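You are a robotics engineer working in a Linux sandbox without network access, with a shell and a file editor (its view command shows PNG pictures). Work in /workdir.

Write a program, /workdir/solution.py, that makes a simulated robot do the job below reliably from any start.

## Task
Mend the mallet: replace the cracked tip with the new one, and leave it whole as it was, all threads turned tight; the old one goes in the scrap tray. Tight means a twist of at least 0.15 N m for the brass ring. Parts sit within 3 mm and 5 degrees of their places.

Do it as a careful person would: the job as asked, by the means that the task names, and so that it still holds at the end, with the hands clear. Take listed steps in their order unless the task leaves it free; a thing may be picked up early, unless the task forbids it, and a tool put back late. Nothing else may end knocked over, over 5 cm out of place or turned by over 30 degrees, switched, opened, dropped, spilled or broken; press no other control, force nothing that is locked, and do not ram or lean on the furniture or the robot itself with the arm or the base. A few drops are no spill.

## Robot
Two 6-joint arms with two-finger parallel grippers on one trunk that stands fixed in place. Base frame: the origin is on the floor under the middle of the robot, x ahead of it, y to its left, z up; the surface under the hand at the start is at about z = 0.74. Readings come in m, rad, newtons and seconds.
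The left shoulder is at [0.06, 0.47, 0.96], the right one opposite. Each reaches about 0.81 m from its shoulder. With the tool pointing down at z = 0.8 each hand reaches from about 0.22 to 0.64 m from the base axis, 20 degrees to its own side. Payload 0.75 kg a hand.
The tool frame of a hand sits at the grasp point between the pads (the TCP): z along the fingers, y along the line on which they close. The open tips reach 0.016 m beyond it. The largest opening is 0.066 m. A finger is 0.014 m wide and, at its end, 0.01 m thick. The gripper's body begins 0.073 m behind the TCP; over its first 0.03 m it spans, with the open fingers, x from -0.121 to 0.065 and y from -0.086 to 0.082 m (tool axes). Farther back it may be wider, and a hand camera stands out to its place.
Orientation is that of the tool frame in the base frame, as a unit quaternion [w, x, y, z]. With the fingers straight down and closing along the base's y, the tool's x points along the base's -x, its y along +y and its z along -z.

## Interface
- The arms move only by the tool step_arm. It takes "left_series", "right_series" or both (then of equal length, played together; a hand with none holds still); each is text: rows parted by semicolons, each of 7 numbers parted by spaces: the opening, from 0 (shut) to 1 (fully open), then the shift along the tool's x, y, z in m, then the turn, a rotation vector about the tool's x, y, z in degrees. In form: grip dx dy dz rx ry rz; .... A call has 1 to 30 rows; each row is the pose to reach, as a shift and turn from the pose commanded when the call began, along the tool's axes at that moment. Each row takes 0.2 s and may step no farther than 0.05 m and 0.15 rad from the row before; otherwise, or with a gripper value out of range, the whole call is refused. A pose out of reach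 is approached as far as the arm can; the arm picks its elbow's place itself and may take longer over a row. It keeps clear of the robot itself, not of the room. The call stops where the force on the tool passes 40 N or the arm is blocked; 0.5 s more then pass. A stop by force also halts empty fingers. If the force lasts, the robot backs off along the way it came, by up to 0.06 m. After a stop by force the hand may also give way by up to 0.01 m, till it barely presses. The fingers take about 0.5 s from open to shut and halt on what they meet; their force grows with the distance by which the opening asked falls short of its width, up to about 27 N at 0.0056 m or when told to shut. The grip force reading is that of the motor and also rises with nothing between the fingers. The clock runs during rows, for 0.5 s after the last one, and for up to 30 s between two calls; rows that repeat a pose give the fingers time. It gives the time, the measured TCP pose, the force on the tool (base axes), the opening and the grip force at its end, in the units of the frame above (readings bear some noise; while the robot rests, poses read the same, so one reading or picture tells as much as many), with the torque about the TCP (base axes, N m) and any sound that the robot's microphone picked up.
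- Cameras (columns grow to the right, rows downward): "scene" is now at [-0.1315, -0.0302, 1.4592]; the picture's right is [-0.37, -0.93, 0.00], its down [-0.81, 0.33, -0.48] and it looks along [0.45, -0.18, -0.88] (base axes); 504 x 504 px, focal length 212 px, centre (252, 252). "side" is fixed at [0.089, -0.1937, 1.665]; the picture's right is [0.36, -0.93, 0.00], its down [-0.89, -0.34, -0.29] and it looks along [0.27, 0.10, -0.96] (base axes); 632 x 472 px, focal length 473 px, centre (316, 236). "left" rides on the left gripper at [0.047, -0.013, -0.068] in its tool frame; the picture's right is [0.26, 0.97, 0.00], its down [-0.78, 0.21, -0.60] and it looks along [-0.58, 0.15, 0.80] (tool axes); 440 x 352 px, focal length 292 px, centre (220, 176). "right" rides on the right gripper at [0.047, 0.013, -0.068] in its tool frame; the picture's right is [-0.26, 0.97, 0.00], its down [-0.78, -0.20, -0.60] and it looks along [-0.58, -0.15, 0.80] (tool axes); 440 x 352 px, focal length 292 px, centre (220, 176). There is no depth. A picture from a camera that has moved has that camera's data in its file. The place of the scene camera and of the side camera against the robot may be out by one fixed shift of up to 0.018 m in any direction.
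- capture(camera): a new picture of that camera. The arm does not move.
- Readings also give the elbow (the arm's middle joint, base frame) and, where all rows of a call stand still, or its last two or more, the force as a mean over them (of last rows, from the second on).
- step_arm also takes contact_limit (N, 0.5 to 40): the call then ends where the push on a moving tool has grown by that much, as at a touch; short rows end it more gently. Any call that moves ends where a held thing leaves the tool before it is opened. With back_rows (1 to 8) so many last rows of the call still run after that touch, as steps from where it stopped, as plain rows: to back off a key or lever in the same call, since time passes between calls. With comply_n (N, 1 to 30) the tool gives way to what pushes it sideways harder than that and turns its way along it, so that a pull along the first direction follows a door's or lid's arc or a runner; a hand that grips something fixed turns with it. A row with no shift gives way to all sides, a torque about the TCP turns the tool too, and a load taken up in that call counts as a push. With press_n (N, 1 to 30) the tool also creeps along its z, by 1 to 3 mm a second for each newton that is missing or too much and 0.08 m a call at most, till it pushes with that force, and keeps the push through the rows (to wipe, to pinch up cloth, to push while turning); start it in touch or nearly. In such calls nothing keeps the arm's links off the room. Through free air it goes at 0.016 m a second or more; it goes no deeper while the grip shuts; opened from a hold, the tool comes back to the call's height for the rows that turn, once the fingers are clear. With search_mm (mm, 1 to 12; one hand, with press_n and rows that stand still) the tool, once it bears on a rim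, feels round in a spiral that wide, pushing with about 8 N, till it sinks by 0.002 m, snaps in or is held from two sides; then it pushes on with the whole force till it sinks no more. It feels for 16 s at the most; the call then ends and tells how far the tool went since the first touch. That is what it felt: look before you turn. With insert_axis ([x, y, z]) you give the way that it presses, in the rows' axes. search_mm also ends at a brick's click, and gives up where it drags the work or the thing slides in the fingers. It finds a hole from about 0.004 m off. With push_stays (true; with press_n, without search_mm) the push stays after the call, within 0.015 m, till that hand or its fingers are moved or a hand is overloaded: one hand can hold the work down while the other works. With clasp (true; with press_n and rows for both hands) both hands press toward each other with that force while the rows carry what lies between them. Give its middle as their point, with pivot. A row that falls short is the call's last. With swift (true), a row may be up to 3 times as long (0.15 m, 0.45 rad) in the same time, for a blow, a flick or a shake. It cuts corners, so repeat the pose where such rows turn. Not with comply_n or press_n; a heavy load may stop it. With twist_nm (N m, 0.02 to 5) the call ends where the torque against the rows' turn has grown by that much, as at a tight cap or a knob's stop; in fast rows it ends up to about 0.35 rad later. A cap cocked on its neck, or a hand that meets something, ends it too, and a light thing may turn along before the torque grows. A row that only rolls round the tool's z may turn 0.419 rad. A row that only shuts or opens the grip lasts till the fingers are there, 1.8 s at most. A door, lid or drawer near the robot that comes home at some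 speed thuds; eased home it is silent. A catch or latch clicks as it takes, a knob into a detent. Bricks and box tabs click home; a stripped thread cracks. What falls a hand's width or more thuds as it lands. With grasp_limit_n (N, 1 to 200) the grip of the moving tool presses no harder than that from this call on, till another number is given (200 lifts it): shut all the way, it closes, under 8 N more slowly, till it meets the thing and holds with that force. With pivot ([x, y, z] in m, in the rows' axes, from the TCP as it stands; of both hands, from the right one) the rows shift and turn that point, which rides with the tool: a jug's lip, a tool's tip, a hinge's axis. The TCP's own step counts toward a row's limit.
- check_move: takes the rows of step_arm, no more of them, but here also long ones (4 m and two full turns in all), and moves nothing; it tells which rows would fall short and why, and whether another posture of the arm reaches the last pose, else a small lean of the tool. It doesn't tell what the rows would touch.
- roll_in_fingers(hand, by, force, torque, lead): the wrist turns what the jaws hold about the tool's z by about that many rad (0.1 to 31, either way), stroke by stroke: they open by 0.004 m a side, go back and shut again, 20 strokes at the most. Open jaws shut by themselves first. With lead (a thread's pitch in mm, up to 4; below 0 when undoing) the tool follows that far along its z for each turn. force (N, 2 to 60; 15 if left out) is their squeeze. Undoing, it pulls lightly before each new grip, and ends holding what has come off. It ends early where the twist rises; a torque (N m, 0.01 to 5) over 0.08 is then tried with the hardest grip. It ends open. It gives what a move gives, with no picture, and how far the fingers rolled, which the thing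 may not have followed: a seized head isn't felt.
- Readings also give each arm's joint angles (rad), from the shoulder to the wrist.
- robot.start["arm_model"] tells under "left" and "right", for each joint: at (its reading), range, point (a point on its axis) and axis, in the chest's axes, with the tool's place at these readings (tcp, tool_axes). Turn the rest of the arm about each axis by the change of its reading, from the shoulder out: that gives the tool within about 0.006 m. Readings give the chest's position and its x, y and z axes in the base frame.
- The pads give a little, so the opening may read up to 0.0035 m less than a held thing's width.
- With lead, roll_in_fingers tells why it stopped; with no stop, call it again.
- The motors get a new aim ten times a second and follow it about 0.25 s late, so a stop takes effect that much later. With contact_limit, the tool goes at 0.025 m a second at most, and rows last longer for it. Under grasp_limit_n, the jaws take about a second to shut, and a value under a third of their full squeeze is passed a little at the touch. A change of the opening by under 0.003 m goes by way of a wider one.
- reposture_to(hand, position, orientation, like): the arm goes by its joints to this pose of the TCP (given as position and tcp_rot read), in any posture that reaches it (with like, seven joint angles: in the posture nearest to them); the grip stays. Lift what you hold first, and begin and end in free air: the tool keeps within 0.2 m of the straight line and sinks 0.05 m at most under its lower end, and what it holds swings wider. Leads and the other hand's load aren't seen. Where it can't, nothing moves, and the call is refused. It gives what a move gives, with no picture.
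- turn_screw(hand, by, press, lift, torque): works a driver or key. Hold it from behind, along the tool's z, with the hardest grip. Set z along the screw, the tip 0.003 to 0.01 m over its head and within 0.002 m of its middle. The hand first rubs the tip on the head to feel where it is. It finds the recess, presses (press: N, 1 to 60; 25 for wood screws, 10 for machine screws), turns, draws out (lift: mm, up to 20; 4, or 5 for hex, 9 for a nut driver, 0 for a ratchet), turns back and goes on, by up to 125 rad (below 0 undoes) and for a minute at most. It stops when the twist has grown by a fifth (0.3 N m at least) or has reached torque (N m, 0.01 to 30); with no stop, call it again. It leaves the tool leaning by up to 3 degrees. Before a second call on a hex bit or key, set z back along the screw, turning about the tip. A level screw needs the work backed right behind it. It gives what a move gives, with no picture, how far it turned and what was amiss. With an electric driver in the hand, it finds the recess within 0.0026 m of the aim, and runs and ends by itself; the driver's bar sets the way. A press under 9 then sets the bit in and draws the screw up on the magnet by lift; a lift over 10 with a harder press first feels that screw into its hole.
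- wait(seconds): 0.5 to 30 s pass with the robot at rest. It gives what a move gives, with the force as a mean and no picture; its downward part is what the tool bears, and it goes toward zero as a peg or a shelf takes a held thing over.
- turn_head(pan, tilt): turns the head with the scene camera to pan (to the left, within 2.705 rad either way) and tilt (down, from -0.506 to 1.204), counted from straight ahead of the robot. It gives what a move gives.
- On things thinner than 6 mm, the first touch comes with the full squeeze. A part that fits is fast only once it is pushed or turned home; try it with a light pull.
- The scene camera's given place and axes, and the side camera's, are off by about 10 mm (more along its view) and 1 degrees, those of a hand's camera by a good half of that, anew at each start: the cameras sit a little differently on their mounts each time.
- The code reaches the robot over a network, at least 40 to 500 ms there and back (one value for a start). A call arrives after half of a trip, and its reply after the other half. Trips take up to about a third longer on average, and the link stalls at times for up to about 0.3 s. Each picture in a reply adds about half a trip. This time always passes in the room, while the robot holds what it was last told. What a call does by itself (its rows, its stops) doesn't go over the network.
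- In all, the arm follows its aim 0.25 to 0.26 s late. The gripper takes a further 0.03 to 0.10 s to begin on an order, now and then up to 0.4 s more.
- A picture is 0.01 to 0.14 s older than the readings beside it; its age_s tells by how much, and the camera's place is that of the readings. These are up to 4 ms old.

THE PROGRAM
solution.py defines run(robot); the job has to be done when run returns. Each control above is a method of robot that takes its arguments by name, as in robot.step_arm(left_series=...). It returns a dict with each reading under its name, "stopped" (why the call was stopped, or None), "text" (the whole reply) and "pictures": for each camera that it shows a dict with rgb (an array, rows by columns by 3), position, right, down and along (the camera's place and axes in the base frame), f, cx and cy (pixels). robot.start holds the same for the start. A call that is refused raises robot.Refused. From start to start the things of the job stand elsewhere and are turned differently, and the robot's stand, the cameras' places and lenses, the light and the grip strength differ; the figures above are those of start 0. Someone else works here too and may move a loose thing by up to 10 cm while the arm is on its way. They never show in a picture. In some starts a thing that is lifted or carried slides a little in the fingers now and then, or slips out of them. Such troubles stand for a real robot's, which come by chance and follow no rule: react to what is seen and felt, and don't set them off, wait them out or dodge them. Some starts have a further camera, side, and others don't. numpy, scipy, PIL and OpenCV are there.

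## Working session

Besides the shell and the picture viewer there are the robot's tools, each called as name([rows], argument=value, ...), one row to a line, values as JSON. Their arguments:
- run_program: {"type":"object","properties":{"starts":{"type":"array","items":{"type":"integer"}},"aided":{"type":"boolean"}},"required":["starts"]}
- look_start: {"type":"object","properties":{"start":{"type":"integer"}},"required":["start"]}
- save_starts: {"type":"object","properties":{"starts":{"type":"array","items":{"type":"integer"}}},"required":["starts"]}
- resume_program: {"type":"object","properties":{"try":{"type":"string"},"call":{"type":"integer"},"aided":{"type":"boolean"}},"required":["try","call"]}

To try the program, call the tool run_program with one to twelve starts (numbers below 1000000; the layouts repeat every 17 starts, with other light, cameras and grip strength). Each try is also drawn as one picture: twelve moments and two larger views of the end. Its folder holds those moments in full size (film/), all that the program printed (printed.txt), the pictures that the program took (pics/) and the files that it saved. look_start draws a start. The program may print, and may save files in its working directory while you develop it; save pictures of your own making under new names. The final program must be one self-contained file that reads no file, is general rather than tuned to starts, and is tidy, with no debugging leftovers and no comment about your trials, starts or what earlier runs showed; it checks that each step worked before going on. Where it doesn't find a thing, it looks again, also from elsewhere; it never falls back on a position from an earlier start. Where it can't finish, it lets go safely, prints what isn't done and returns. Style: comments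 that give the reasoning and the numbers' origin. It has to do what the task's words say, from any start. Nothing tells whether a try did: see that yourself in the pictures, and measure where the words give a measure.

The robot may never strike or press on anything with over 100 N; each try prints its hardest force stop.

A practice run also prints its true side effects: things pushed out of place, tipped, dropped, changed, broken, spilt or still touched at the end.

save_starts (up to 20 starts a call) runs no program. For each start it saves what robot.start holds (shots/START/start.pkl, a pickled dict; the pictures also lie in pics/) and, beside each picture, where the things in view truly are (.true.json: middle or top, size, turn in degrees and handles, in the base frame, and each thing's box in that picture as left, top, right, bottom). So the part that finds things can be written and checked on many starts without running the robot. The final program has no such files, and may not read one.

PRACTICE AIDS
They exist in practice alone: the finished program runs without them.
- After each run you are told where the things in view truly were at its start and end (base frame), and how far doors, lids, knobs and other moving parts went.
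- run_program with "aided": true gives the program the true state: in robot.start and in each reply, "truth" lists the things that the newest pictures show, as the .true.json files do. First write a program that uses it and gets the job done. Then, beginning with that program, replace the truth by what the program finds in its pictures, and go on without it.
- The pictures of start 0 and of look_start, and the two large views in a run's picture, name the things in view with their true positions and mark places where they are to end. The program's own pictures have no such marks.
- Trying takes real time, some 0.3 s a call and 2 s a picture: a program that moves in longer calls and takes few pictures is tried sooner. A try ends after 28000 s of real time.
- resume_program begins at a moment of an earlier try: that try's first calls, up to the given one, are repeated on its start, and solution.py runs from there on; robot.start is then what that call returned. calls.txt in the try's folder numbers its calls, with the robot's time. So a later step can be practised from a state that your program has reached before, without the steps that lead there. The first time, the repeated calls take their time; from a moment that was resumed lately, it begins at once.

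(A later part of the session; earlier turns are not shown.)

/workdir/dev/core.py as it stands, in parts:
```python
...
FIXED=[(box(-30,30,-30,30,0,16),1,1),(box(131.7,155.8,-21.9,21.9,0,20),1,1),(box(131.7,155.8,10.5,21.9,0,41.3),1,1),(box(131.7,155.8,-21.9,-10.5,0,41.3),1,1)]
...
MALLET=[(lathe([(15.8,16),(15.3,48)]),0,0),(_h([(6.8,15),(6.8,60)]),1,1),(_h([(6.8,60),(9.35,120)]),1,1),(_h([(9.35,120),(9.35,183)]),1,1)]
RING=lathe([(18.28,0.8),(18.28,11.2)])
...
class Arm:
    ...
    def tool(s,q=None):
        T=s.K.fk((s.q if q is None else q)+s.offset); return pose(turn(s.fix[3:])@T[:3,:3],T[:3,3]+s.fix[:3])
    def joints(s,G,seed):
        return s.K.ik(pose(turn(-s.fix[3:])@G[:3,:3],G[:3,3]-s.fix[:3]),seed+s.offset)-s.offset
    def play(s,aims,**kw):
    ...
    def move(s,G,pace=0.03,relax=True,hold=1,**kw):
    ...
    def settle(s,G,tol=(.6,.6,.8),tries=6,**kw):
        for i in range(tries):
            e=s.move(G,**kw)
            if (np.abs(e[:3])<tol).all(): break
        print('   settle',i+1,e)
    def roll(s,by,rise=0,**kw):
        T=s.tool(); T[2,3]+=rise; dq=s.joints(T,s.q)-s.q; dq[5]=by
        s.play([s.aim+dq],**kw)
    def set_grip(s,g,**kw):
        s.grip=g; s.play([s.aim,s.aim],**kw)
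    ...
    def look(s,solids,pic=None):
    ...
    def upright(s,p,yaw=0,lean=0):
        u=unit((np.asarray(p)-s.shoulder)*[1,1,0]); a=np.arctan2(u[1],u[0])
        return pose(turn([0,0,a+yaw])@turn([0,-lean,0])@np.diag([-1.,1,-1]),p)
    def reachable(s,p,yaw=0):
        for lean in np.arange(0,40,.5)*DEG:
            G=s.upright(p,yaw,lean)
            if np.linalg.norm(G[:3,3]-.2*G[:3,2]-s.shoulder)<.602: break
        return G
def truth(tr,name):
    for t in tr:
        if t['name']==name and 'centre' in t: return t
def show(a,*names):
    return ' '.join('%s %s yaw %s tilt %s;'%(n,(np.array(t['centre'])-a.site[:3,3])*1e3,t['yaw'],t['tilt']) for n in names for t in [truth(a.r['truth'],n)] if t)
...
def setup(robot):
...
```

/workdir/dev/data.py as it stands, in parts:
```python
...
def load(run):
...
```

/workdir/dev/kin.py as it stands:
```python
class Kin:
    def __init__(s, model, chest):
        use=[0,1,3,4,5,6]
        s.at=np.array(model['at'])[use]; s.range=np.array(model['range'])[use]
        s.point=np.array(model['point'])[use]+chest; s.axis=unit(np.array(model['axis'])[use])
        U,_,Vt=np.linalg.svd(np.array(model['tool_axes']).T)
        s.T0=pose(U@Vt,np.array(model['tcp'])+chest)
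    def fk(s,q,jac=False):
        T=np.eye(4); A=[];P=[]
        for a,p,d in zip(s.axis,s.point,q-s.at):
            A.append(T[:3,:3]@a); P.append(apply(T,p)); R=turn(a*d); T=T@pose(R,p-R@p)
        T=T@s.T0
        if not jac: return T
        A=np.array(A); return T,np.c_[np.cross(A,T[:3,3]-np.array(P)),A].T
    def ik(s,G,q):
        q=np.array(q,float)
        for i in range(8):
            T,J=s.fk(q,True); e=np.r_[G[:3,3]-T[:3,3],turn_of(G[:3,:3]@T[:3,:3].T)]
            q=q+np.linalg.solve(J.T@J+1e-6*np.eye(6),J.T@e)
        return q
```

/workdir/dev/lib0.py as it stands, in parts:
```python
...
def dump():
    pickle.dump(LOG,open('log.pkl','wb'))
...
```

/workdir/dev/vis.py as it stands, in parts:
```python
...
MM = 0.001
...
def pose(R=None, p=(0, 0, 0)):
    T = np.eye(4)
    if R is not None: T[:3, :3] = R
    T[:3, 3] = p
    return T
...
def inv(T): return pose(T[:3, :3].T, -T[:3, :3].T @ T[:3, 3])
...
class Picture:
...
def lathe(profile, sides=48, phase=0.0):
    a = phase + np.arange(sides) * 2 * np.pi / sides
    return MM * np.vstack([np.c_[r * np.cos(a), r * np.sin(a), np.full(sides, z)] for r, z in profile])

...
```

View /workdir/tmp/m1.png

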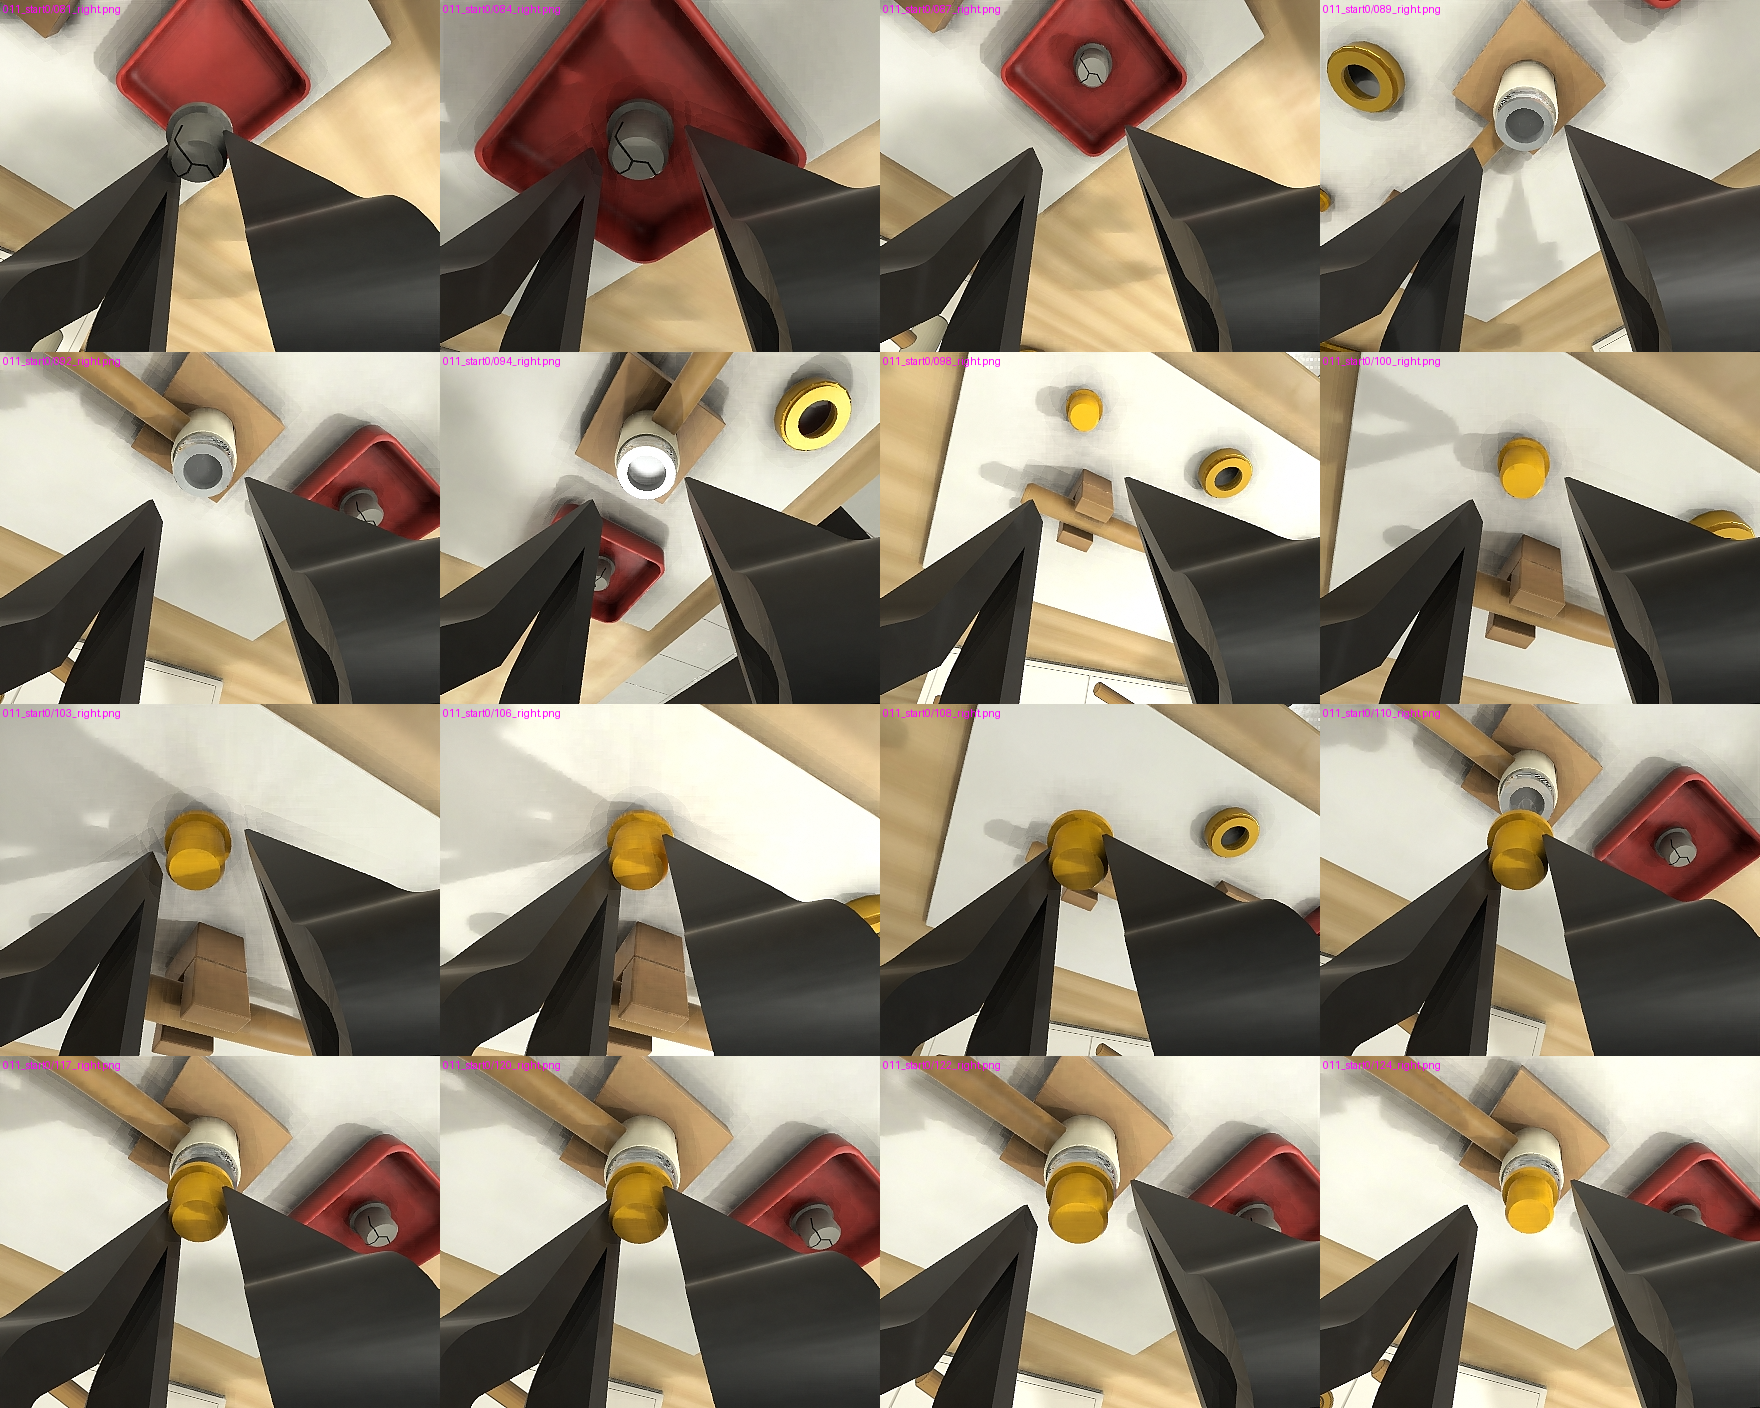

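```bash
cd /workdir; cat > dev/e8.py <<'E'
LOG=[]
def snap(a,tag,solids=None):
    r=a.robot.capture(camera=a.side); d=r['pictures'][a.side]; a.truth=r.get('truth')
    if solids: a.look(solids,Picture(d))
    LOG.append(dict(tag=tag,data=d,tool=inv(a.site)@a.tool(),mount=a.mount,width=a.width,qual=a.qual if solids else 0,truth=a.r['truth'],site=a.site))
    pickle.dump(LOG,open('log.pkl','wb'))
def wiggle(a,G,amp,push,turns=2):
    P=G.copy(); P[2,3]-=push; q=a.joints(P,a.q); rows=[]
    n=6*turns
    for k in range(n):
        Q=P.copy(); ang=k*2*np.pi*5/12; Q[:2,3]+=amp*(1-.6*k/n)*np.array([np.cos(ang),np.sin(ang)])
        rows+=[a.joints(Q,q)+a.mid]*2
    a.play(rows+[q+a.mid])
def run(robot):
    a,b,top,pic=setup(robot)
    tr=robot.start['truth']; tip=np.array(truth(tr,'tip')['centre']); tray=np.array(truth(tr,'scrap tray')['centre'])
    S=FIXED+MALLET+[(RING+[0,0,.05],1,1),(lathe([(9.9,62),(9.8,76)]),0,1)]; B=FIXED+MALLET
    a.look(S,pic)
    a.move(a.reachable(top+[0,0,.1])); snap(a,'whole',S)
    a.move(a.reachable(top+[0,0,.1],-2.6)); snap(a,'whole',S)
    z=.065
    for k in range(4):
        a.settle(a.upright(top+[0,0,z],-2.6),tries=3,tol=(.8,.8,1))
        a.set_grip(0)
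        if k==0:
            for i in range(8): a.roll(-.02); print('undo',a.torque[2],(a.aim-a.q)[5]*1e3,a.q[5],show(a,'brass ring'))
            a.roll(-5.04,0.0012)
        else: a.roll(-5.2,0.0012)
        z+=.0012
        if k<3: a.set_grip(.8); a.roll(5.2)
    for dz in (.008,.02,.04):
        a.move(a.upright(top+[0,0,z+dz],2.6)); snap(a,'ring held',B)
    a.move(a.upright(top+[0,0,z+.05],0))
    spot=top+[-.07,-.06,0]
    a.move(a.upright(spot+[0,0,z+.05])); a.move(a.upright(spot+[0,0,.025]))
    a.move(a.upright(spot+[0,0,.015]),pace=.004); a.set_grip(.9); snap(a,'ring board')
    a.move(a.upright(spot+[0,0,.05])); snap(a,'ring board',B); a.move(a.upright(spot+[0,0,.12])); snap(a,'ring board',B)
    off=pose(None,[-.003,0,0])
    a.move(a.upright(top+[0,0,.11])); snap(a,'old',B); a.set_grip(.55)
    a.settle(a.upright(top+[0,0,.081])@off,tries=3); snap(a,'old',B); a.set_grip(0)
    a.move(a.upright(top+[0,0,.095])@off,pace=.005);a.move(a.upright(top+[0,0,.12])@off); snap(a,'old held',B)
    a.move(a.reachable(np.r_[tray[:2],.748+.12]))
    a.move(a.reachable(np.r_[tray[:2],.752+.029]),pace=.015); a.set_grip(.5)
    a.move(a.reachable(np.r_[tray[:2],.748+.13]))
    for yaw in (-1.5,0,1.5):
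        a.move(a.upright(top+[0,0,.1],yaw)); snap(a,'bare',B)
    a.move(a.upright(top+[0,0,.13]))
    tip=np.array(truth(a.r['truth'],'tip')['centre']) if truth(a.r['truth'],'tip') else tip
    a.move(a.reachable(np.r_[tip[:2],.748+.13])); snap(a,'tip board',B)
    a.move(a.reachable(np.r_[tip[:2],.748+.07],1.5)); snap(a,'tip board',B)
    a.move(a.reachable(np.r_[tip[:2],.748+.06])); snap(a,'tip board',B)
    a.settle(a.reachable(np.r_[tip[:2],.748+.028])@off,tries=3); snap(a,'tip board'); a.set_grip(0); snap(a,'tip held')
    H=inv(a.tool())@pose(None,np.r_[tip[:2],.748]); H[1,3]=0; H=pose(None,H[:3,3]*[1,1,1])
    a.move(a.reachable(np.r_[tip[:2],.748+.13]))
    goal=lambda p: a.upright(top+p)@inv(H)
    where=lambda: ((a.tool()@H)[:3,3]-top)*1e3
    a.move(goal([0,0,.09])); snap(a,'tip held',B)
    for d in ((0,0),(1,0),(0,1.5),(-2,0),(0,-2.5),(3,0),(0,0)):
        d=np.r_[d,0]*MM
        a.move(goal(d+[0,0,.064])); a.settle(goal(d+[0,0,.060]),tries=3); snap(a,'tip held',B); w=where()
        a.move(goal(d+[0,0,.053]),pace=.002,relax=False); print('TIP',d*1e3,'from',w,'to',where(),a.force,show(a,'tip','mallet'))
        for i in range(3):
            if where()[2]<54.5: break
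            wiggle(a,goal(d+[0,0,.053]),.003+.001*i,0); print('    wiggle',where(),a.force,show(a,'tip','mallet'))
    a.set_grip(.55); snap(a,'tip seated',B)
    for yaw in (-1.5,0,1.5):
        a.move(a.upright(top+[0,0,.11],yaw)); snap(a,'tip seated',B)
    a.set_grip(.9); a.move(a.upright(spot+[0,0,.12],2.6)); snap(a,'ring board',B)
    ring=np.array(truth(a.truth,'brass ring')['centre']); ring[2]=.748
    a.move(a.upright(ring+[0,0,.05],2.6)); snap(a,'ring board',B)
    a.settle(a.upright(ring+[0,0,.019],2.6),tries=3); a.set_grip(0); snap(a,'ring held'); print(a.width)
    H=inv(a.tool())@pose(None,ring); H[1,3]=0; H=pose(None,H[:3,3]); print(H[:3,3]*1e3)
    goal=lambda p: a.upright(top+p,2.6)@inv(H)
    a.move(a.upright(ring+[0,0,.12],2.6)); a.move(goal([0,0,.1])); snap(a,'ring held',B)
    for d in ((0,0),(1.5,0),(0,-2.5),(-3,0),(0,0)):
        d=np.r_[d,0]*MM
        a.move(goal(d+[0,0,.085])); a.settle(goal(d+[0,0,.079]),tries=3); snap(a,'ring held',B); w=where()
        for z in (.070,.063,.058,.052):
            a.move(goal(d+[0,0,z]),pace=.002,relax=False); print('RING',d*1e3,z,'to',where(),a.force,show(a,'brass ring','tip'))
            for i in range(3):
                if where()[2]<max(z*1e3,55)+2: break
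                wiggle(a,goal(d+[0,0,z]),.003+.001*i,0); print('    wiggle',where(),a.force,show(a,'brass ring','tip'))
E
cat dev/vis.py dev/kin.py dev/core.py dev/e8.py > solution.py
```

```text
(no output)
```

run_program(starts=[0], aided=true)

```text
start 0: the program ran to its end; ended at 394 s after 217 calls; force stops 0; side effects: mallet ring is still touched; picture: runs/013_start0/film.png
truly, at the start (base frame, m): tip middle [0.297, -0.254, 0.76], turned 160.0 degrees; brass ring middle [0.36, -0.08, 0.805], turned -90.0 degrees; cracked tip middle [0.36, -0.08, 0.813], turned -90.0 degrees; scrap tray top [0.34, 0.03, 0.752], turned -90.0 degrees; scrap tray middle [0.34, 0.03, 0.759], turned -90.0 degrees; mallet middle [0.36, -0.167, 0.777], turned -90.0 degrees; mallet work board middle [0.38, -0.12, 0.765], turned -90.0 degrees; folded yellow t-shirt middle [0.37, -0.605, 0.771], turned -89.0 degrees; mallet leaflet middle [0.723, -0.072, 0.873], turned -83.0 degrees; folded yellow t-shirt middle [0.38, -0.601, 0.75], turned -91.0 degrees
truly, at the end (base frame, m): tip middle [0.36, -0.081, 0.813], turned 172.0 degrees; brass ring middle [0.36, -0.08, 0.809], turned -126.0 degrees; cracked tip middle [0.338, 0.028, 0.764], turned -84.0 degrees; scrap tray top [0.34, 0.03, 0.752], turned -90.0 degrees; mallet middle [0.36, -0.167, 0.778], turned -90.0 degrees; mallet work board middle [0.38, -0.12, 0.765], turned -90.0 degrees; scrap tray middle [0.34, 0.03, 0.759], turned -90.0 degrees; black two-by-four brick middle [0.37, 0.479, 0.746], turned -88.0 degrees; black two-by-four brick middle [0.324, 0.514, 0.746], turned 88.0 degrees; black two-by-four brick middle [0.274, 0.512, 0.746], turned -90.0 degrees; black two-by-four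 brick middle [0.376, 0.545, 0.746], turned 86.0 degrees; black two-by-six brick middle [0.324, 0.591, 0.746], turned -91.0 degrees; black two-by-six brick middle [0.274, 0.588, 0.746], turned 92.0 degrees; yellow two-by-two brick middle [0.373, 0.603, 0.746], turned 95.0 degrees; mallet leaflet middle [0.723, -0.072, 0.873], turned -83.0 degrees; white base plate middle [0.33, 0.729, 0.742], turned -88.0 degrees
30 -3.30  4.30] brass ring [ 1.00  1.00 62.00] yaw -128.0 tilt 1; tip [ 1.00  1.00 65.00] yaw 172.0 tilt 1;
   settle 2 [ 0.29  0.06 -0.18 -0.04 -0.10  0.08]
RING [ 0.00 -2.50  0.00] 0.07 to [-0.16 -2.02 70.41] [1.40 0.70 1.00] brass ring [-1.00 -2.00 78.00] yaw -128.0 tilt 1; tip [-1.00 -2.00 81.00] yaw 172.0 tilt 1;
RING [ 0.00 -2.50  0.00] 0.063 to [ 0.04 -1.27 62.91] [0.70 1.40 2.40] brass ring [-1.00 -1.00 71.00] yaw -128.0 tilt 1; tip [-1.00 -1.00 74.00] yaw 172.0 tilt 1;
RING [ 0.00 -2.50  0.00] 0.058 to [ 0.43 -1.56 59.09] [1.50 2.30 2.20] brass ring [ 0.00 -1.00 67.00] yaw -128.0 tilt 1; tip [-1.00 -1.00 70.00] yaw 172.0 tilt 1;
RING [ 0.00 -2.50  0.00] 0.052 to [ 0.67 -0.85 54.47] [0.50 1.40 3.40] brass ring [ 0.00 -1.00 62.00] yaw -128.0 tilt 0; tip [-1.00 -1.00 66.00] yaw 172.0 tilt 0;
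   settle 3 [-0.80 -0.25 -0.19  0.02  0.27  0.05]
RING [-3.00  0.00  0.00] 0.07 to [-3.10 -0.76 68.95] [0.90 1.10 1.30] brass ring [-4.00 -1.00 77.00] yaw -127.0 tilt 3; tip [-4.00 -1.00 80.00] yaw 173.0 tilt 3;
RING [-3.00  0.00  0.00] 0.063 to [-2.86 -1.42 62.47] [1.30 0.90 2.00] brass ring [-4.00 -1.00 70.00] yaw -127.0 tilt 3; tip [-4.00 -1.00 74.00] yaw 173.0 tilt 3;
RING [-3.00  0.00  0.00] 0.058 to [-3.02 -1.39 57.81] [-2.80 -5.40  1.20] brass ring [-4.00 -1.00 65.00] yaw -127.0 tilt 4; tip [-4.00 -2.00 69.00] yaw 173.0 tilt 4;
RING [-3.00  0.00  0.00] 0.052 to [-1.24 -0.09 54.30] [-0.50 -1.20  5.80] brass ring [-2.00  0.00 62.00] yaw -127.0 tilt 2; tip [-2.00  0.00 65.00] yaw 173.0 tilt 2;
   settle 1 [-0.01  0.51 -0.76 -0.07 -0.08  0.05]
RING [0.00 0.00 0.00] 0.07 to [-0.19  0.60 69.00] [0.50 0.00 3.10] brass ring [-1.00  1.00 77.00] yaw -127.0 tilt 2; tip [-1.00  0.00 80.00] yaw 172.0 tilt 2;
RING [0.00 0.00 0.00] 0.063 to [ 1.33  1.01 68.14] [-0.20  0.00 10.80] brass ring [ 0.00  1.00 76.00] yaw -127.0 tilt 1; tip [ 0.00  1.00 80.00] yaw 172.0 tilt 1;
    wiggle [ 1.11  0.09 65.22] [ 0.00 -0.30 -1.60] brass ring [ 0.00  0.00 73.00] yaw -127.0 tilt 1; tip [ 0.00  0.00 77.00] yaw 172.0 tilt 1;
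    wiggle [ 0.54 -0.31 63.34] [-1.90 -2.50 -1.60] brass ring [ 0.00  0.00 71.00] yaw -127.0 tilt 1; tip [-1.00  0.00 75.00] yaw 172.0 tilt 1;
RING [0.00 0.00 0.00] 0.058 to [ 0.75  0.85 57.65] [-0.30 -0.80  2.10] brass ring [ 0.00  1.00 66.00] yaw -127.0 tilt 1; tip [ 0.00  1.00 69.00] yaw 172.0 tilt 1;
RING [0.00 0.00 0.00] 0.052 to [ 1.32 -0.45 53.34] [ 3.60  3.20 11.20] brass ring [ 0.00  0.00 61.00] yaw -126.0 tilt 0; tip [ 0.00 -1.00 65.00] yaw 172.0 tilt 0;
```

```bash
cd /workdir; head -62 runs/013_start0/printed.txt | sed 's/brass ring/R/; s/yaw//g; s/  */ /g' | cut -c1-190
```

```text
right mount 0.9120370370370371 [ 6.83 6.32 -3.56 -0.18 -0.17 -0.36]
 settle 2 [ 0.77 -0.07 0.09 0.07 -0.11 -0.10]
undo -0.22 -12.450483525812572 2.5601406391607178 R [ 1.00 0.00 57.00] -90.0 tilt 0;
undo -0.18 -13.616905152519898 2.541307060787425 R [ 0.00 -1.00 57.00] -89.0 tilt 0;
undo -0.19 -12.619143892787399 2.5203092995276926 R [ 0.00 -1.00 57.00] -88.0 tilt 1;
undo -0.17 -10.24167093726236 2.4979318265721675 R [ 0.00 -1.00 57.00] -86.0 tilt 1;
undo -0.17 -10.295236939913632 2.4779853925748188 R [ 0.00 -1.00 57.00] -85.0 tilt 1;
undo -0.22 -18.569703380006075 2.466259859014911 R [ 0.00 -1.00 57.00] -84.0 tilt 0;
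undo -0.18 -12.353504373753488 2.4400436600086586 R [ 1.00 0.00 57.00] -83.0 tilt 0;
undo -0.13 -8.348625294434697 2.4160387809293398 R [ 1.00 0.00 57.00] -81.0 tilt 0;
 settle 1 [ 0.59 -0.14 -0.04 -0.05 -0.22 0.19]
 settle 2 [ 0.36 -0.79 -0.75 -0.00 -0.14 -0.14]
 settle 3 [ 0.06 0.29 -0.05 0.17 0.07 -0.10]
 settle 3 [-0.08 -0.96 -2.19 -0.20 0.12 0.07]
 settle 3 [ 1.26 1.03 2.84 0.45 -0.28 -0.34]
 settle 3 [ 0.09 -0.71 -0.61 -0.18 0.15 -0.07]
TIP [0.00 0.00 0.00] from [ 0.12 -0.56 59.03] to [ 0.34 -0.61 53.76] [-3.30 -4.00 6.00] tip [ 0.00 -1.00 65.00] 171.0 tilt 0; mallet [ 0.00 -87.00 29.00] -90.0 tilt 0;
 settle 3 [ 0.56 1.00 1.11 0.02 -0.17 0.09]
TIP [1.00 0.00 0.00] from [ 1.78 0.91 61.40] to [ 3.69 1.97 58.99] [ 1.00 -0.20 9.40] tip [ 3.00 2.00 70.00] 171.0 tilt 0; mallet [ 0.00 -87.00 30.00] -90.0 tilt 1;
 wiggle [ 3.61 2.46 58.94] [2.50 4.10 6.40] tip [ 3.00 2.00 70.00] 171.0 tilt 0; mallet [ 0.00 -86.00 29.00] -90.0 tilt 0;
 wiggle [ 3.60 2.55 58.91] [0.80 0.00 5.10] tip [ 3.00 2.00 70.00] 171.0 tilt 1; mallet [ 0.00 -86.00 29.00] -90.0 tilt 0;
 wiggle [ 3.70 1.91 58.92] [-1.40 -1.80 5.00] tip [ 3.00 2.00 70.00] 171.0 tilt 0; mallet [ 0.00 -86.00 29.00] -90.0 tilt 1;
 settle 3 [-0.21 0.24 -1.19 -0.03 -0.03 -0.07]
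TIP [0.00 1.50 0.00] from [-0.16 1.36 58.81] to [-0.21 1.00 53.78] [1.40 0.70 6.50] tip [ 0.00 1.00 65.00] 171.0 tilt 0; mallet [ 0.00 -86.00 29.00] -90.0 tilt 0;
 settle 3 [-0.21 -0.08 -0.94 -0.11 0.17 -0.06]
TIP [-2.00 0.00 0.00] from [-2.28 0.16 58.66] to [-1.07 1.19 58.39] [ 1.10 0.50 10.90] tip [-1.00 1.00 70.00] 171.0 tilt 0; mallet [ 0.00 -87.00 30.00] -90.0 tilt 0;
 wiggle [ 0.26 2.52 58.41] [0.30 1.50 3.10] tip [ 0.00 2.00 70.00] 172.0 tilt 1; mallet [ 0.00 -87.00 29.00] -90.0 tilt 0;
 wiggle [ 0.32 2.44 58.25] [4.50 5.30 4.40] tip [ 0.00 2.00 70.00] 172.0 tilt 1; mallet [ 0.00 -87.00 29.00] -90.0 tilt 0;
 wiggle [ 0.04 2.21 58.35] [0.00 0.90 4.00] tip [-1.00 2.00 70.00] 172.0 tilt 0; mallet [ 0.00 -87.00 29.00] -90.0 tilt 0;
 settle 3 [-0.89 -0.69 0.18 -0.20 0.36 -0.12]
TIP [ 0.00 -2.50 0.00] from [-1.53 -3.34 60.42] to [ 0.56 -1.21 58.21] [-0.70 -0.90 10.40] tip [ 1.00 -2.00 70.00] 171.0 tilt 2; mallet [ 0.00 -87.00 29.00] -90.0 tilt 0;
 wiggle [ 1.28 -0.27 55.29] [-2.20 -2.30 -0.50] tip [ 1.00 -1.00 67.00] 172.0 tilt 2; mallet [ 0.00 -87.00 29.00] -90.0 tilt 0;
 wiggle [ 0.96 -0.21 53.93] [1.50 0.60 0.80] tip [ 1.00 -1.00 65.00] 172.0 tilt 2; mallet [ 0.00 -87.00 29.00] -90.0 tilt 0;
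 settle 3 [ 1.51 0.77 0.42 0.08 -0.22 0.08]
TIP [3.00 0.00 0.00] from [ 4.37 0.85 60.33] to [ 5.26 2.14 58.66] [-1.80 -2.60 12.70] tip [ 5.00 2.00 70.00] 172.0 tilt 2; mallet [ 1.00 -87.00 31.00] -90.0 tilt 1;
 wiggle [ 5.65 2.34 58.76] [2.00 2.50 5.70] tip [ 6.00 2.00 70.00] 172.0 tilt 2; mallet [ 0.00 -87.00 30.00] -91.0 tilt 1;
 wiggle [ 5.28 1.65 58.57] [2.70 2.20 6.70] tip [ 5.00 1.00 70.00] 172.0 tilt 2; mallet [ 0.00 -87.00 29.00] -90.0 tilt 0;
 wiggle [ 5.46 2.06 58.54] [-2.60 -1.30 3.90] tip [ 6.00 2.00 70.00] 172.0 tilt 1; mallet [ 0.00 -87.00 29.00] -90.0 tilt 0;
 settle 3 [-0.19 -0.04 0.36 0.13 0.02 -0.08]
TIP [0.00 0.00 0.00] from [ 0.16 0.12 60.38] to [-0.15 -0.29 53.53] [-1.80 -3.40 7.70] tip [ 0.00 -1.00 65.00] 172.0 tilt 1; mallet [ 0.00 -87.00 29.00] -90.0 tilt 0;
 settle 2 [-0.13 -0.11 0.37 -0.30 -0.13 0.17]
0.0361
[ 0.33 0.00 19.59]
 settle 3 [ 0.62 0.80 0.49 0.16 -0.17 0.22]
RING [0.00 0.00 0.00] 0.07 to [ 0.31 1.12 68.09] [1.40 1.20 2.90] R [ 0.00 1.00 76.00] -128.0 tilt 0; tip [ 0.00 -1.00 65.00] 172.0 tilt 0;
RING [0.00 0.00 0.00] 0.063 to [-0.51 0.07 61.93] [0.50 1.30 1.60] R [-1.00 0.00 69.00] -128.0 tilt 0; tip [-1.00 0.00 65.00] 172.0 tilt 0;
RING [0.00 0.00 0.00] 0.058 to [-0.11 -0.90 57.51] [1.20 2.30 3.80] R [-1.00 -1.00 65.00] -128.0 tilt 1; tip [-1.00 0.00 65.00] 172.0 tilt 0;
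RING [0.00 0.00 0.00] 0.052 to [ 0.83 0.57 53.79] [-5.00 -7.20 2.10] R [ 0.00 1.00 62.00] -128.0 tilt 0; tip [ 0.00 1.00 65.00] 172.0 tilt 0;
 settle 3 [ 0.24 -0.19 1.34 0.03 -0.03 -0.01]
RING [1.50 0.00 0.00] 0.07 to [ 1.31 -0.40 68.14] [1.20 0.80 1.70] R [ 1.00 0.00 76.00] -128.0 tilt 0; tip [ 0.00 -1.00 79.00] 172.0 tilt 0;
RING [1.50 0.00 0.00] 0.063 to [ 1.38 -0.43 60.84] [1.20 1.80 1.30] R [ 1.00 0.00 69.00] -128.0 tilt 0; tip [ 1.00 -1.00 72.00] 172.0 tilt 0;
RING [1.50 0.00 0.00] 0.058 to [ 1.43 -0.63 57.34] [-0.30 -0.90 1.00] R [ 1.00 -1.00 65.00] -128.0 tilt 0; tip [ 0.00 -1.00 68.00] 172.0 tilt 0;
RING [1.50 0.00 0.00] 0.052 to [ 2.40 0.79 53.93] [-2.30 -3.30 4.30] R [ 1.00 1.00 62.00] -128.0 tilt 1; tip [ 1.00 1.00 65.00] 172.0 tilt 1;
 settle 2 [ 0.29 0.06 -0.18 -0.04 -0.10 0.08]
RING [ 0.00 -2.50 0.00] 0.07 to [-0.16 -2.02 70.41] [1.40 0.70 1.00] R [-1.00 -2.00 78.00] -128.0 tilt 1; tip [-1.00 -2.00 81.00] 172.0 tilt 1;
RING [ 0.00 -2.50 0.00] 0.063 to [ 0.04 -1.27 62.91] [0.70 1.40 2.40] R [-1.00 -1.00 71.00] -128.0 tilt 1; tip [-1.00 -1.00 74.00] 172.0 tilt 1;
RING [ 0.00 -2.50 0.00] 0.058 to [ 0.43 -1.56 59.09] [1.50 2.30 2.20] R [ 0.00 -1.00 67.00] -128.0 tilt 1; tip [-1.00 -1.00 70.00] 172.0 tilt 1;
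RING [ 0.00 -2.50 0.00] 0.052 to [ 0.67 -0.85 54.47] [0.50 1.40 3.40] R [ 0.00 -1.00 62.00] -128.0 tilt 0; tip [-1.00 -1.00 66.00] 172.0 tilt 0;
 settle 3 [-0.80 -0.25 -0.19 0.02 0.27 0.05]
RING [-3.00 0.00 0.00] 0.07 to [-3.10 -0.76 68.95] [0.90 1.10 1.30] R [-4.00 -1.00 77.00] -127.0 tilt 3; tip [-4.00 -1.00 80.00] 173.0 tilt 3;
RING [-3.00 0.00 0.00] 0.063 to [-2.86 -1.42 62.47] [1.30 0.90 2.00] R [-4.00 -1.00 70.00] -127.0 tilt 3; tip [-4.00 -1.00 74.00] 173.0 tilt 3;
RING [-3.00 0.00 0.00] 0.058 to [-3.02 -1.39 57.81] [-2.80 -5.40 1.20] R [-4.00 -1.00 65.00] -127.0 tilt 4; tip [-4.00 -2.00 69.00] 173.0 tilt 4;
```

```bash
cd /workdir; tail -3 runs/013_start0/calls.txt | cut -c1-200; cat > solution.py <<'E'
import numpy as np
def run(robot):
    print([k for k in robot.start])
    def tr(r):
        return ' '.join('%s %s %s %s'%(t['name'],t['centre'][2],t['yaw'],t['tilt']) for t in r['truth'] if t['name'] in ('brass ring','tip','mallet') and 'centre' in t)
    def roll(g,by,dz=0,rate=.14,**kw):
        n=int(np.ceil(abs(by)/rate)) or 1
        r=robot.step_arm(right_series='; '.join('%g 0 0 %g 0 0 %g'%(g,dz*k/n,np.degrees(by)*k/n) for k in range(1,n+1)),**kw)
        if g==0: print('%.2f'%by,r['right_joint angles'][6],r['right_ft_torque'][2],r['right_force'],r['right_position'][2],r['right_grip_width'],r['stopped'],tr(r),[l for l in r['text'].split('\n') if 'sound' in l or 'hear' in l])
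        return r
    for k in range(5):
        q=roll(0,0)['right_joint angles'][6]
        for i in range(5):
            r=roll(0,1.0,0.00024,twist_nm=.2)
            if r['stopped']: break
        if r['stopped']: break
        roll(.8,0); roll(.8,-2.5); roll(.8,-2.5)
    print(r['text'][:1500])
    for i in range(25): r=roll(0,.02)
    for i in range(6): r=roll(0,.1)
E
```

```text
215 390.9 s step_arm
216 392.4 s step_arm
217 393.8 s step_arm
```

resume_program(try="013_start0", call=217, aided=true)

```text
start 0: the program ran to its end; ended at 497 s after 64 calls; force stops 0; side effects: mallet ring is still touched; picture: runs/014_start0/film.png
truly, at the start (base frame, m): tip middle [0.297, -0.254, 0.76], turned 160.0 degrees; brass ring middle [0.36, -0.08, 0.805], turned -90.0 degrees; cracked tip middle [0.36, -0.08, 0.813], turned -90.0 degrees; scrap tray top [0.34, 0.03, 0.752], turned -90.0 degrees; scrap tray middle [0.34, 0.03, 0.759], turned -90.0 degrees; mallet middle [0.36, -0.167, 0.777], turned -90.0 degrees; mallet work board middle [0.38, -0.12, 0.765], turned -90.0 degrees; folded yellow t-shirt middle [0.37, -0.605, 0.771], turned -89.0 degrees; mallet leaflet middle [0.723, -0.072, 0.873], turned -83.0 degrees; folded yellow t-shirt middle [0.38, -0.601, 0.75], turned -91.0 degrees
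truly, at the end (base frame, m): tip middle [0.359, -0.083, 0.813], turned 175.0 degrees; brass ring middle [0.359, -0.083, 0.805], turned -160.0 degrees; cracked tip middle [0.338, 0.027, 0.764], turned -87.0 degrees; scrap tray top [0.339, 0.028, 0.752], turned -90.0 degrees; mallet middle [0.359, -0.17, 0.777], turned -90.0 degrees; mallet work board middle [0.379, -0.123, 0.765], turned -90.0 degrees; scrap tray middle [0.339, 0.028, 0.759], turned -90.0 degrees; black two-by-four brick middle [0.37, 0.479, 0.746], turned -88.0 degrees; black two-by-four brick middle [0.324, 0.514, 0.746], turned 88.0 degrees; black two-by-four brick middle [0.274, 0.512, 0.746], turned -90.0 degrees; black two-by-four brick middle [0.376, 0.545, 0.746], turned 86.0 degrees; black two-by-six brick middle [0.324, 0.591, 0.746], turned -91.0 degrees; black two-by-six brick middle [0.274, 0.588, 0.746], turned 92.0 degrees; yellow two-by-two brick middle [0.373, 0.603, 0.746], turned 95.0 degrees; mallet leaflet middle [0.723, -0.072, 0.873], turned -83.0 degrees; white base plate middle [0.33, 0.729, 0.742], turned -88.0 degrees
[2.4, 3.8, 0.3] 0.8093 0.0358 None tip 0.813 175.0 0 brass ring 0.805 -160.0 0 mallet 0.777 -90.0 0 []
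0.02 2.063 0.31 [-1.6, -3.2, -1.2] 0.8093 0.0357 None tip 0.813 175.0 0 brass ring 0.805 -160.0 0 mallet 0.777 -90.0 0 []
0.02 2.084 0.33 [1.0, -1.2, 0.8] 0.8093 0.0357 None tip 0.813 175.0 0 brass ring 0.805 -160.0 0 mallet 0.777 -90.0 0 []
0.02 2.105 0.34 [3.0, 3.2, 0.2] 0.8092 0.0357 None tip 0.813 175.0 0 brass ring 0.805 -160.0 0 mallet 0.777 -90.0 0 []
0.02 2.119 0.34 [1.7, 0.8, 1.2] 0.8092 0.0357 None tip 0.813 175.0 0 brass ring 0.805 -160.0 0 mallet 0.777 -90.0 0 []
0.02 2.15 0.27 [-2.4, -4.1, -0.1] 0.8093 0.0357 None tip 0.813 175.0 0 brass ring 0.805 -160.0 0 mallet 0.777 -90.0 0 []
0.02 2.164 0.26 [2.4, 3.4, -0.4] 0.8093 0.0357 None tip 0.813 175.0 0 brass ring 0.805 -160.0 0 mallet 0.777 -90.0 0 []
0.02 2.189 0.26 [2.6, 2.5, -0.7] 0.8092 0.0359 None tip 0.813 175.0 0 brass ring 0.805 -160.0 0 mallet 0.777 -90.0 0 []
0.02 2.213 0.26 [3.1, 3.4, 0.8] 0.8092 0.0359 None tip 0.813 175.0 0 brass ring 0.805 -160.0 0 mallet 0.777 -90.0 0 []
0.02 2.229 0.22 [3.2, 2.6, 1.1] 0.8092 0.0358 None tip 0.813 175.0 0 brass ring 0.805 -160.0 0 mallet 0.777 -90.0 0 []
0.02 2.248 0.15 [1.4, -0.4, 0.1] 0.8092 0.0357 None tip 0.813 175.0 0 brass ring 0.805 -160.0 0 mallet 0.777 -90.0 0 []
0.02 2.269 0.14 [1.1, 2.1, 0.0] 0.8092 0.0358 None tip 0.813 175.0 0 brass ring 0.805 -160.0 0 mallet 0.777 -90.0 0 []
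0.02 2.29 0.15 [2.9, 3.1, 0.2] 0.8092 0.0354 None tip 0.813 175.0 0 brass ring 0.805 -160.0 0 mallet 0.777 -90.0 0 []
0.02 2.318 0.09 [-3.3, -4.0, 0.1] 0.8092 0.0351 None tip 0.813 175.0 0 brass ring 0.805 -160.0 0 mallet 0.777 -90.0 0 []
0.02 2.325 0.21 [2.1, 2.0, -0.2] 0.8092 0.0351 None tip 0.813 175.0 0 brass ring 0.805 -160.0 0 mallet 0.777 -90.0 0 []
0.10 2.417 0.6 [-0.7, -3.9, 0.0] 0.8094 0.0351 None tip 0.813 175.0 0 brass ring 0.805 -160.0 0 mallet 0.777 -90.0 0 []
0.10 2.515 0.51 [0.5, -1.5, -0.5] 0.8094 0.036 None tip 0.813 175.0 0 brass ring 0.805 -160.0 0 mallet 0.777 -90.0 0 []
0.10 2.62 0.41 [3.1, 4.1, 0.2] 0.8094 0.0358 None tip 0.813 175.0 0 brass ring 0.805 -160.0 0 mallet 0.777 -90.0 0 []
0.10 2.724 0.25 [0.0, 0.2, -0.1] 0.8094 0.0359 None tip 0.813 175.0 0 brass ring 0.805 -160.0 0 mallet 0.777 -90.0 0 []
0.10 2.836 0.07 [-0.9, -0.8, -0.1] 0.8092 0.0354 None tip 0.813 175.0 0 brass ring 0.805 -160.0 0 mallet 0.777 -90.0 0 []
0.10 2.916 0.46 [1.1, -1.5, 0.2] 0.8095 0.0353 None tip 0.813 175.0 0 brass ring 0.805 -160.0 0 mallet 0.777 -90.0 0 []
```

```bash
cd /workdir; sed 's/brass ring/R/; s/mallet 0.777 -90.0 0//; s/  */ /g' runs/014_start0/printed.txt | cut -c1-260 | grep -v '^left\|^chest\|^head' | head -62
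```

```text
['stopped', 'text', 'time_s', 'left_position', 'left_tcp_rot', 'left_force', 'left_ft_torque', 'left_grip_width', 'left_grasp_force', 'left_joint angles', 'left_elbow', 'right_position', 'right_tcp_rot', 'right_force', 'right_ft_torque', 'right_grip_width', 'r
0.00 -2.627 -0.02 [2.1, 1.6, 6.9] 0.8224 0.0361 None tip 0.814 172.0 3 R 0.813 -127.0 2 []
1.00 -1.634 0.15 [-0.4, -0.8, 3.5] 0.8189 0.0361 None tip 0.813 174.0 0 R 0.809 177.0 0 []
1.00 -0.641 0.05 [-1.7, -2.2, 4.1] 0.8188 0.0361 None tip 0.813 175.0 0 R 0.809 120.0 0 []
1.00 0.365 0.13 [-2.0, -1.8, 3.7] 0.8185 0.0361 None tip 0.813 175.0 0 R 0.809 63.0 0 []
1.00 1.36 0.2 [1.2, 0.8, 5.2] 0.818 0.0361 None tip 0.813 175.0 0 R 0.809 6.0 0 []
1.00 2.365 0.14 [0.5, 1.4, 3.9] 0.8178 0.0361 None tip 0.813 175.0 0 R 0.808 -52.0 0 []
0.00 -2.62 -0.14 [2.7, 4.3, 3.5] 0.8129 0.0351 None tip 0.813 175.0 0 R 0.808 -52.0 0 []
1.00 -1.628 0.08 [-4.8, -5.4, -0.5] 0.8131 0.0351 None tip 0.813 175.0 0 R 0.808 -108.0 0 []
1.00 -0.635 0.19 [-0.1, 0.9, -1.0] 0.8131 0.0351 None tip 0.814 175.0 1 R 0.808 -165.0 1 mallet 0.777 -90.0 1 []
1.00 0.365 0.16 [-2.3, -3.9, 0.6] 0.8129 0.0351 None tip 0.814 175.0 1 R 0.808 137.0 1 mallet 0.778 -90.0 1 []
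1.00 1.36 0.13 [-1.5, -2.8, 0.4] 0.8127 0.0351 None tip 0.814 175.0 2 R 0.808 80.0 2 mallet 0.779 -90.0 2 []
1.00 2.365 0.13 [-1.2, -2.6, 0.6] 0.8123 0.0351 None tip 0.814 175.0 1 R 0.808 22.0 1 mallet 0.779 -90.0 1 []
0.00 -2.623 -0.19 [1.6, 2.5, 1.5] 0.8114 0.0361 None tip 0.813 174.0 0 R 0.807 23.0 0 []
1.00 -1.632 0.1 [0.4, 1.7, 1.8] 0.8112 0.0361 None tip 0.813 174.0 0 R 0.807 -34.0 0 []
1.00 -0.635 0.15 [-3.8, -4.7, -0.8] 0.8113 0.0361 None tip 0.814 175.0 1 R 0.807 -91.0 1 mallet 0.777 -90.0 1 []
1.00 0.372 0.09 [3.0, 3.2, -0.1] 0.8116 0.0361 None tip 0.814 175.0 2 R 0.807 -148.0 2 mallet 0.778 -90.0 2 []
1.00 1.36 0.13 [1.2, 0.4, 0.3] 0.8109 0.0361 None tip 0.814 175.0 3 R 0.807 155.0 3 mallet 0.78 -90.0 3 []
1.00 2.363 0.17 [1.1, 0.2, 1.1] 0.8109 0.0361 None tip 0.814 175.0 2 R 0.807 98.0 2 mallet 0.781 -90.0 2 []
0.00 -2.623 -0.01 [-1.7, -1.6, 0.4] 0.8101 0.0351 None tip 0.813 175.0 0 R 0.806 98.0 0 []
1.00 -1.628 0.08 [1.9, 1.3, 1.8] 0.81 0.0351 None tip 0.813 175.0 0 R 0.806 41.0 0 []
1.00 -0.639 0.13 [0.9, 0.1, -0.4] 0.8098 0.0351 None tip 0.813 175.0 1 R 0.806 -16.0 1 mallet 0.778 -90.0 1 []
1.00 0.368 0.1 [2.1, 2.1, 0.2] 0.8096 0.0351 None tip 0.813 175.0 1 R 0.805 -74.0 1 mallet 0.778 -90.0 1 []
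1.00 1.363 0.19 [3.9, 4.5, 1.3] 0.8096 0.0351 None tip 0.813 175.0 1 R 0.805 -131.0 1 mallet 0.778 -90.0 1 []
1.00 1.852 -0.26 [0.3, 2.8, -0.4] 0.8093 0.0354 stopped in row 5 (right hand): the torque grew by the amount asked; the commanded pose is now the measured one tip 0.813 175.0 0 R 0.805 -158.0 0 []
time_s: 471.7
right_position: [0.3602, -0.087, 0.8093]
right_tcp_rot: [-0.011, 0.465, 0.885, -0.008]
right_force: [0.3, 2.8, -0.4]
right_ft_torque: [-0.01, 0.01, -0.26]
right_grip_width: 0.0354
right_grasp_force: 26.5
right_joint angles: [0.899, 0.661, 0.0, 1.438, 0.023, 1.063, 1.852]
right_elbow: [0.2031, -0.2926, 1.1618]
right joints allow a turn about the tool's z of: [1.222, -4.887]
stopped in row 5 (right hand): the torque grew by the amount asked; the commanded pose is now the measured one
0.02 1.852 0.08 [3.2, 3.2, 1.4] 0.8093 0.0354 None tip 0.813 175.0 0 R 0.805 -158.0 0 []
0.02 1.862 0.31 [-3.0, -4.5, 1.0] 0.8093 0.0354 None tip 0.813 175.0 0 R 0.805 -158.0 0 []
0.02 1.873 0.66 [-0.5, -1.0, -0.4] 0.8093 0.0354 None tip 0.813 175.0 0 R 0.805 -158.0 0 []
0.02 1.89 0.59 [-1.1, -2.8, 0.7] 0.8093 0.0355 None tip 0.813 175.0 0 R 0.805 -159.0 0 []
0.02 1.913 0.5 [-1.3, -3.2, 0.8] 0.8093 0.0352 None tip 0.813 175.0 0 R 0.805 -159.0 0 []
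0.02 1.939 0.45 [0.4, -1.9, 0.3] 0.8093 0.0355 None tip 0.813 175.0 0 R 0.805 -159.0 0 []
0.02 1.957 0.52 [0.8, 2.1, 0.6] 0.8093 0.0357 None tip 0.813 175.0 0 R 0.805 -159.0 0 []
0.02 1.984 0.46 [1.9, 2.6, 0.8] 0.8093 0.0356 None tip 0.813 175.0 0 R 0.805 -159.0 0 []
0.02 2.002 0.42 [3.1, 3.0, 0.3] 0.8092 0.0356 None tip 0.813 175.0 0 R 0.805 -159.0 0 []
0.02 2.012 0.47 [1.6, 1.4, -0.6] 0.8093 0.0358 None tip 0.813 175.0 0 R 0.805 -160.0 0 []
0.02 2.04 0.41 [2.4, 3.8, 0.3] 0.8093 0.0358 None tip 0.813 175.0 0 R 0.805 -160.0 0 []
0.02 2.063 0.31 [-1.6, -3.2, -1.2] 0.8093 0.0357 None tip 0.813 175.0 0 R 0.805 -160.0 0 []
0.02 2.084 0.33 [1.0, -1.2, 0.8] 0.8093 0.0357 None tip 0.813 175.0 0 R 0.805 -160.0 0 []
0.02 2.105 0.34 [3.0, 3.2, 0.2] 0.8092 0.0357 None tip 0.813 175.0 0 R 0.805 -160.0 0 []
0.02 2.119 0.34 [1.7, 0.8, 1.2] 0.8092 0.0357 None tip 0.813 175.0 0 R 0.805 -160.0 0 []
0.02 2.15 0.27 [-2.4, -4.1, -0.1] 0.8093 0.0357 None tip 0.813 175.0 0 R 0.805 -160.0 0 []
0.02 2.164 0.26 [2.4, 3.4, -0.4] 0.8093 0.0357 None tip 0.813 175.0 0 R 0.805 -160.0 0 []
0.02 2.189 0.26 [2.6, 2.5, -0.7] 0.8092 0.0359 None tip 0.813 175.0 0 R 0.805 -160.0 0 []
0.02 2.213 0.26 [3.1, 3.4, 0.8] 0.8092 0.0359 None tip 0.813 175.0 0 R 0.805 -160.0 0 []
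0.02 2.229 0.22 [3.2, 2.6, 1.1] 0.8092 0.0358 None tip 0.813 175.0 0 R 0.805 -160.0 0 []
0.02 2.248 0.15 [1.4, -0.4, 0.1] 0.8092 0.0357 None tip 0.813 175.0 0 R 0.805 -160.0 0 []
0.02 2.269 0.14 [1.1, 2.1, 0.0] 0.8092 0.0358 None tip 0.813 175.0 0 R 0.805 -160.0 0 []
0.02 2.29 0.15 [2.9, 3.1, 0.2] 0.8092 0.0354 None tip 0.813 175.0 0 R 0.805 -160.0 0 []
0.02 2.318 0.09 [-3.3, -4.0, 0.1] 0.8092 0.0351 None tip 0.813 175.0 0 R 0.805 -160.0 0 []
0.02 2.325 0.21 [2.1, 2.0, -0.2] 0.8092 0.0351 None tip 0.813 175.0 0 R 0.805 -160.0 0 []
0.10 2.417 0.6 [-0.7, -3.9, 0.0] 0.8094 0.0351 None tip 0.813 175.0 0 R 0.805 -160.0 0 []
```

```bash
cd /workdir; python3 - <<'E'
import pickle,cv2,numpy as np
L=pickle.load(open('runs/013_start0/log.pkl','rb'))
print([(i,l['tag'],round(l['qual'],2)) for i,l in enumerate(L)])
ims=[cv2.resize(L[i]['data']['rgb'][60:260,105:305,::-1],(560,560),interpolation=cv2.INTER_CUBIC) for i in (2,3,-6,-5,-4,-1)]
cv2.imwrite('tmp/m1.png',np.vstack([np.hstack(ims[:3]),np.hstack(ims[3:])]))
E
```

```text
[(0, 'whole', np.float64(0.98)), (1, 'whole', np.float64(0.98)), (2, 'ring held', np.float64(0.84)), (3, 'ring held', np.float64(0.87)), (4, 'ring held', np.float64(0.85)), (5, 'ring board', 0), (6, 'ring board', np.float64(0.92)), (7, 'ring board', np.float64(0.97)), (8, 'old', np.float64(0.93)), (9, 'old', np.float64(0.94)), (10, 'old held', np.float64(0.85)), (11, 'bare', np.float64(0.92)), (12, 'bare', np.float64(0.95)), (13, 'bare', np.float64(0.96)), (14, 'tip board', np.float64(0.94)), (15, 'tip board', np.float64(0.85)), (16, 'tip board', np.float64(0.93)), (17, 'tip board', 0), (18, 'tip held', 0), (19, 'tip held', np.float64(0.88)), (20, 'tip held', np.float64(0.92)), (21, 'tip held', np.float64(0.91)), (22, 'tip held', np.float64(0.93)), (23, 'tip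 held', np.float64(0.92)), (24, 'tip held', np.float64(0.94)), (25, 'tip held', np.float64(0.91)), (26, 'tip held', np.float64(0.94)), (27, 'tip seated', np.float64(0.92)), (28, 'tip seated', np.float64(0.82)), (29, 'tip seated', np.float64(0.92)), (30, 'tip seated', np.float64(0.9)), (31, 'ring board', np.float64(1.0)), (32, 'ring board', np.float64(1.0)), (33, 'ring held', 0), (34, 'ring held', np.float64(0.86)), (35, 'ring held', np.float64(0.91)), (36, 'ring held', np.float64(0.45)), (37, 'ring held', np.float64(0.44)), (38, 'ring held', np.float64(0.42)), (39, 'ring held', np.float64(0.46))]
```

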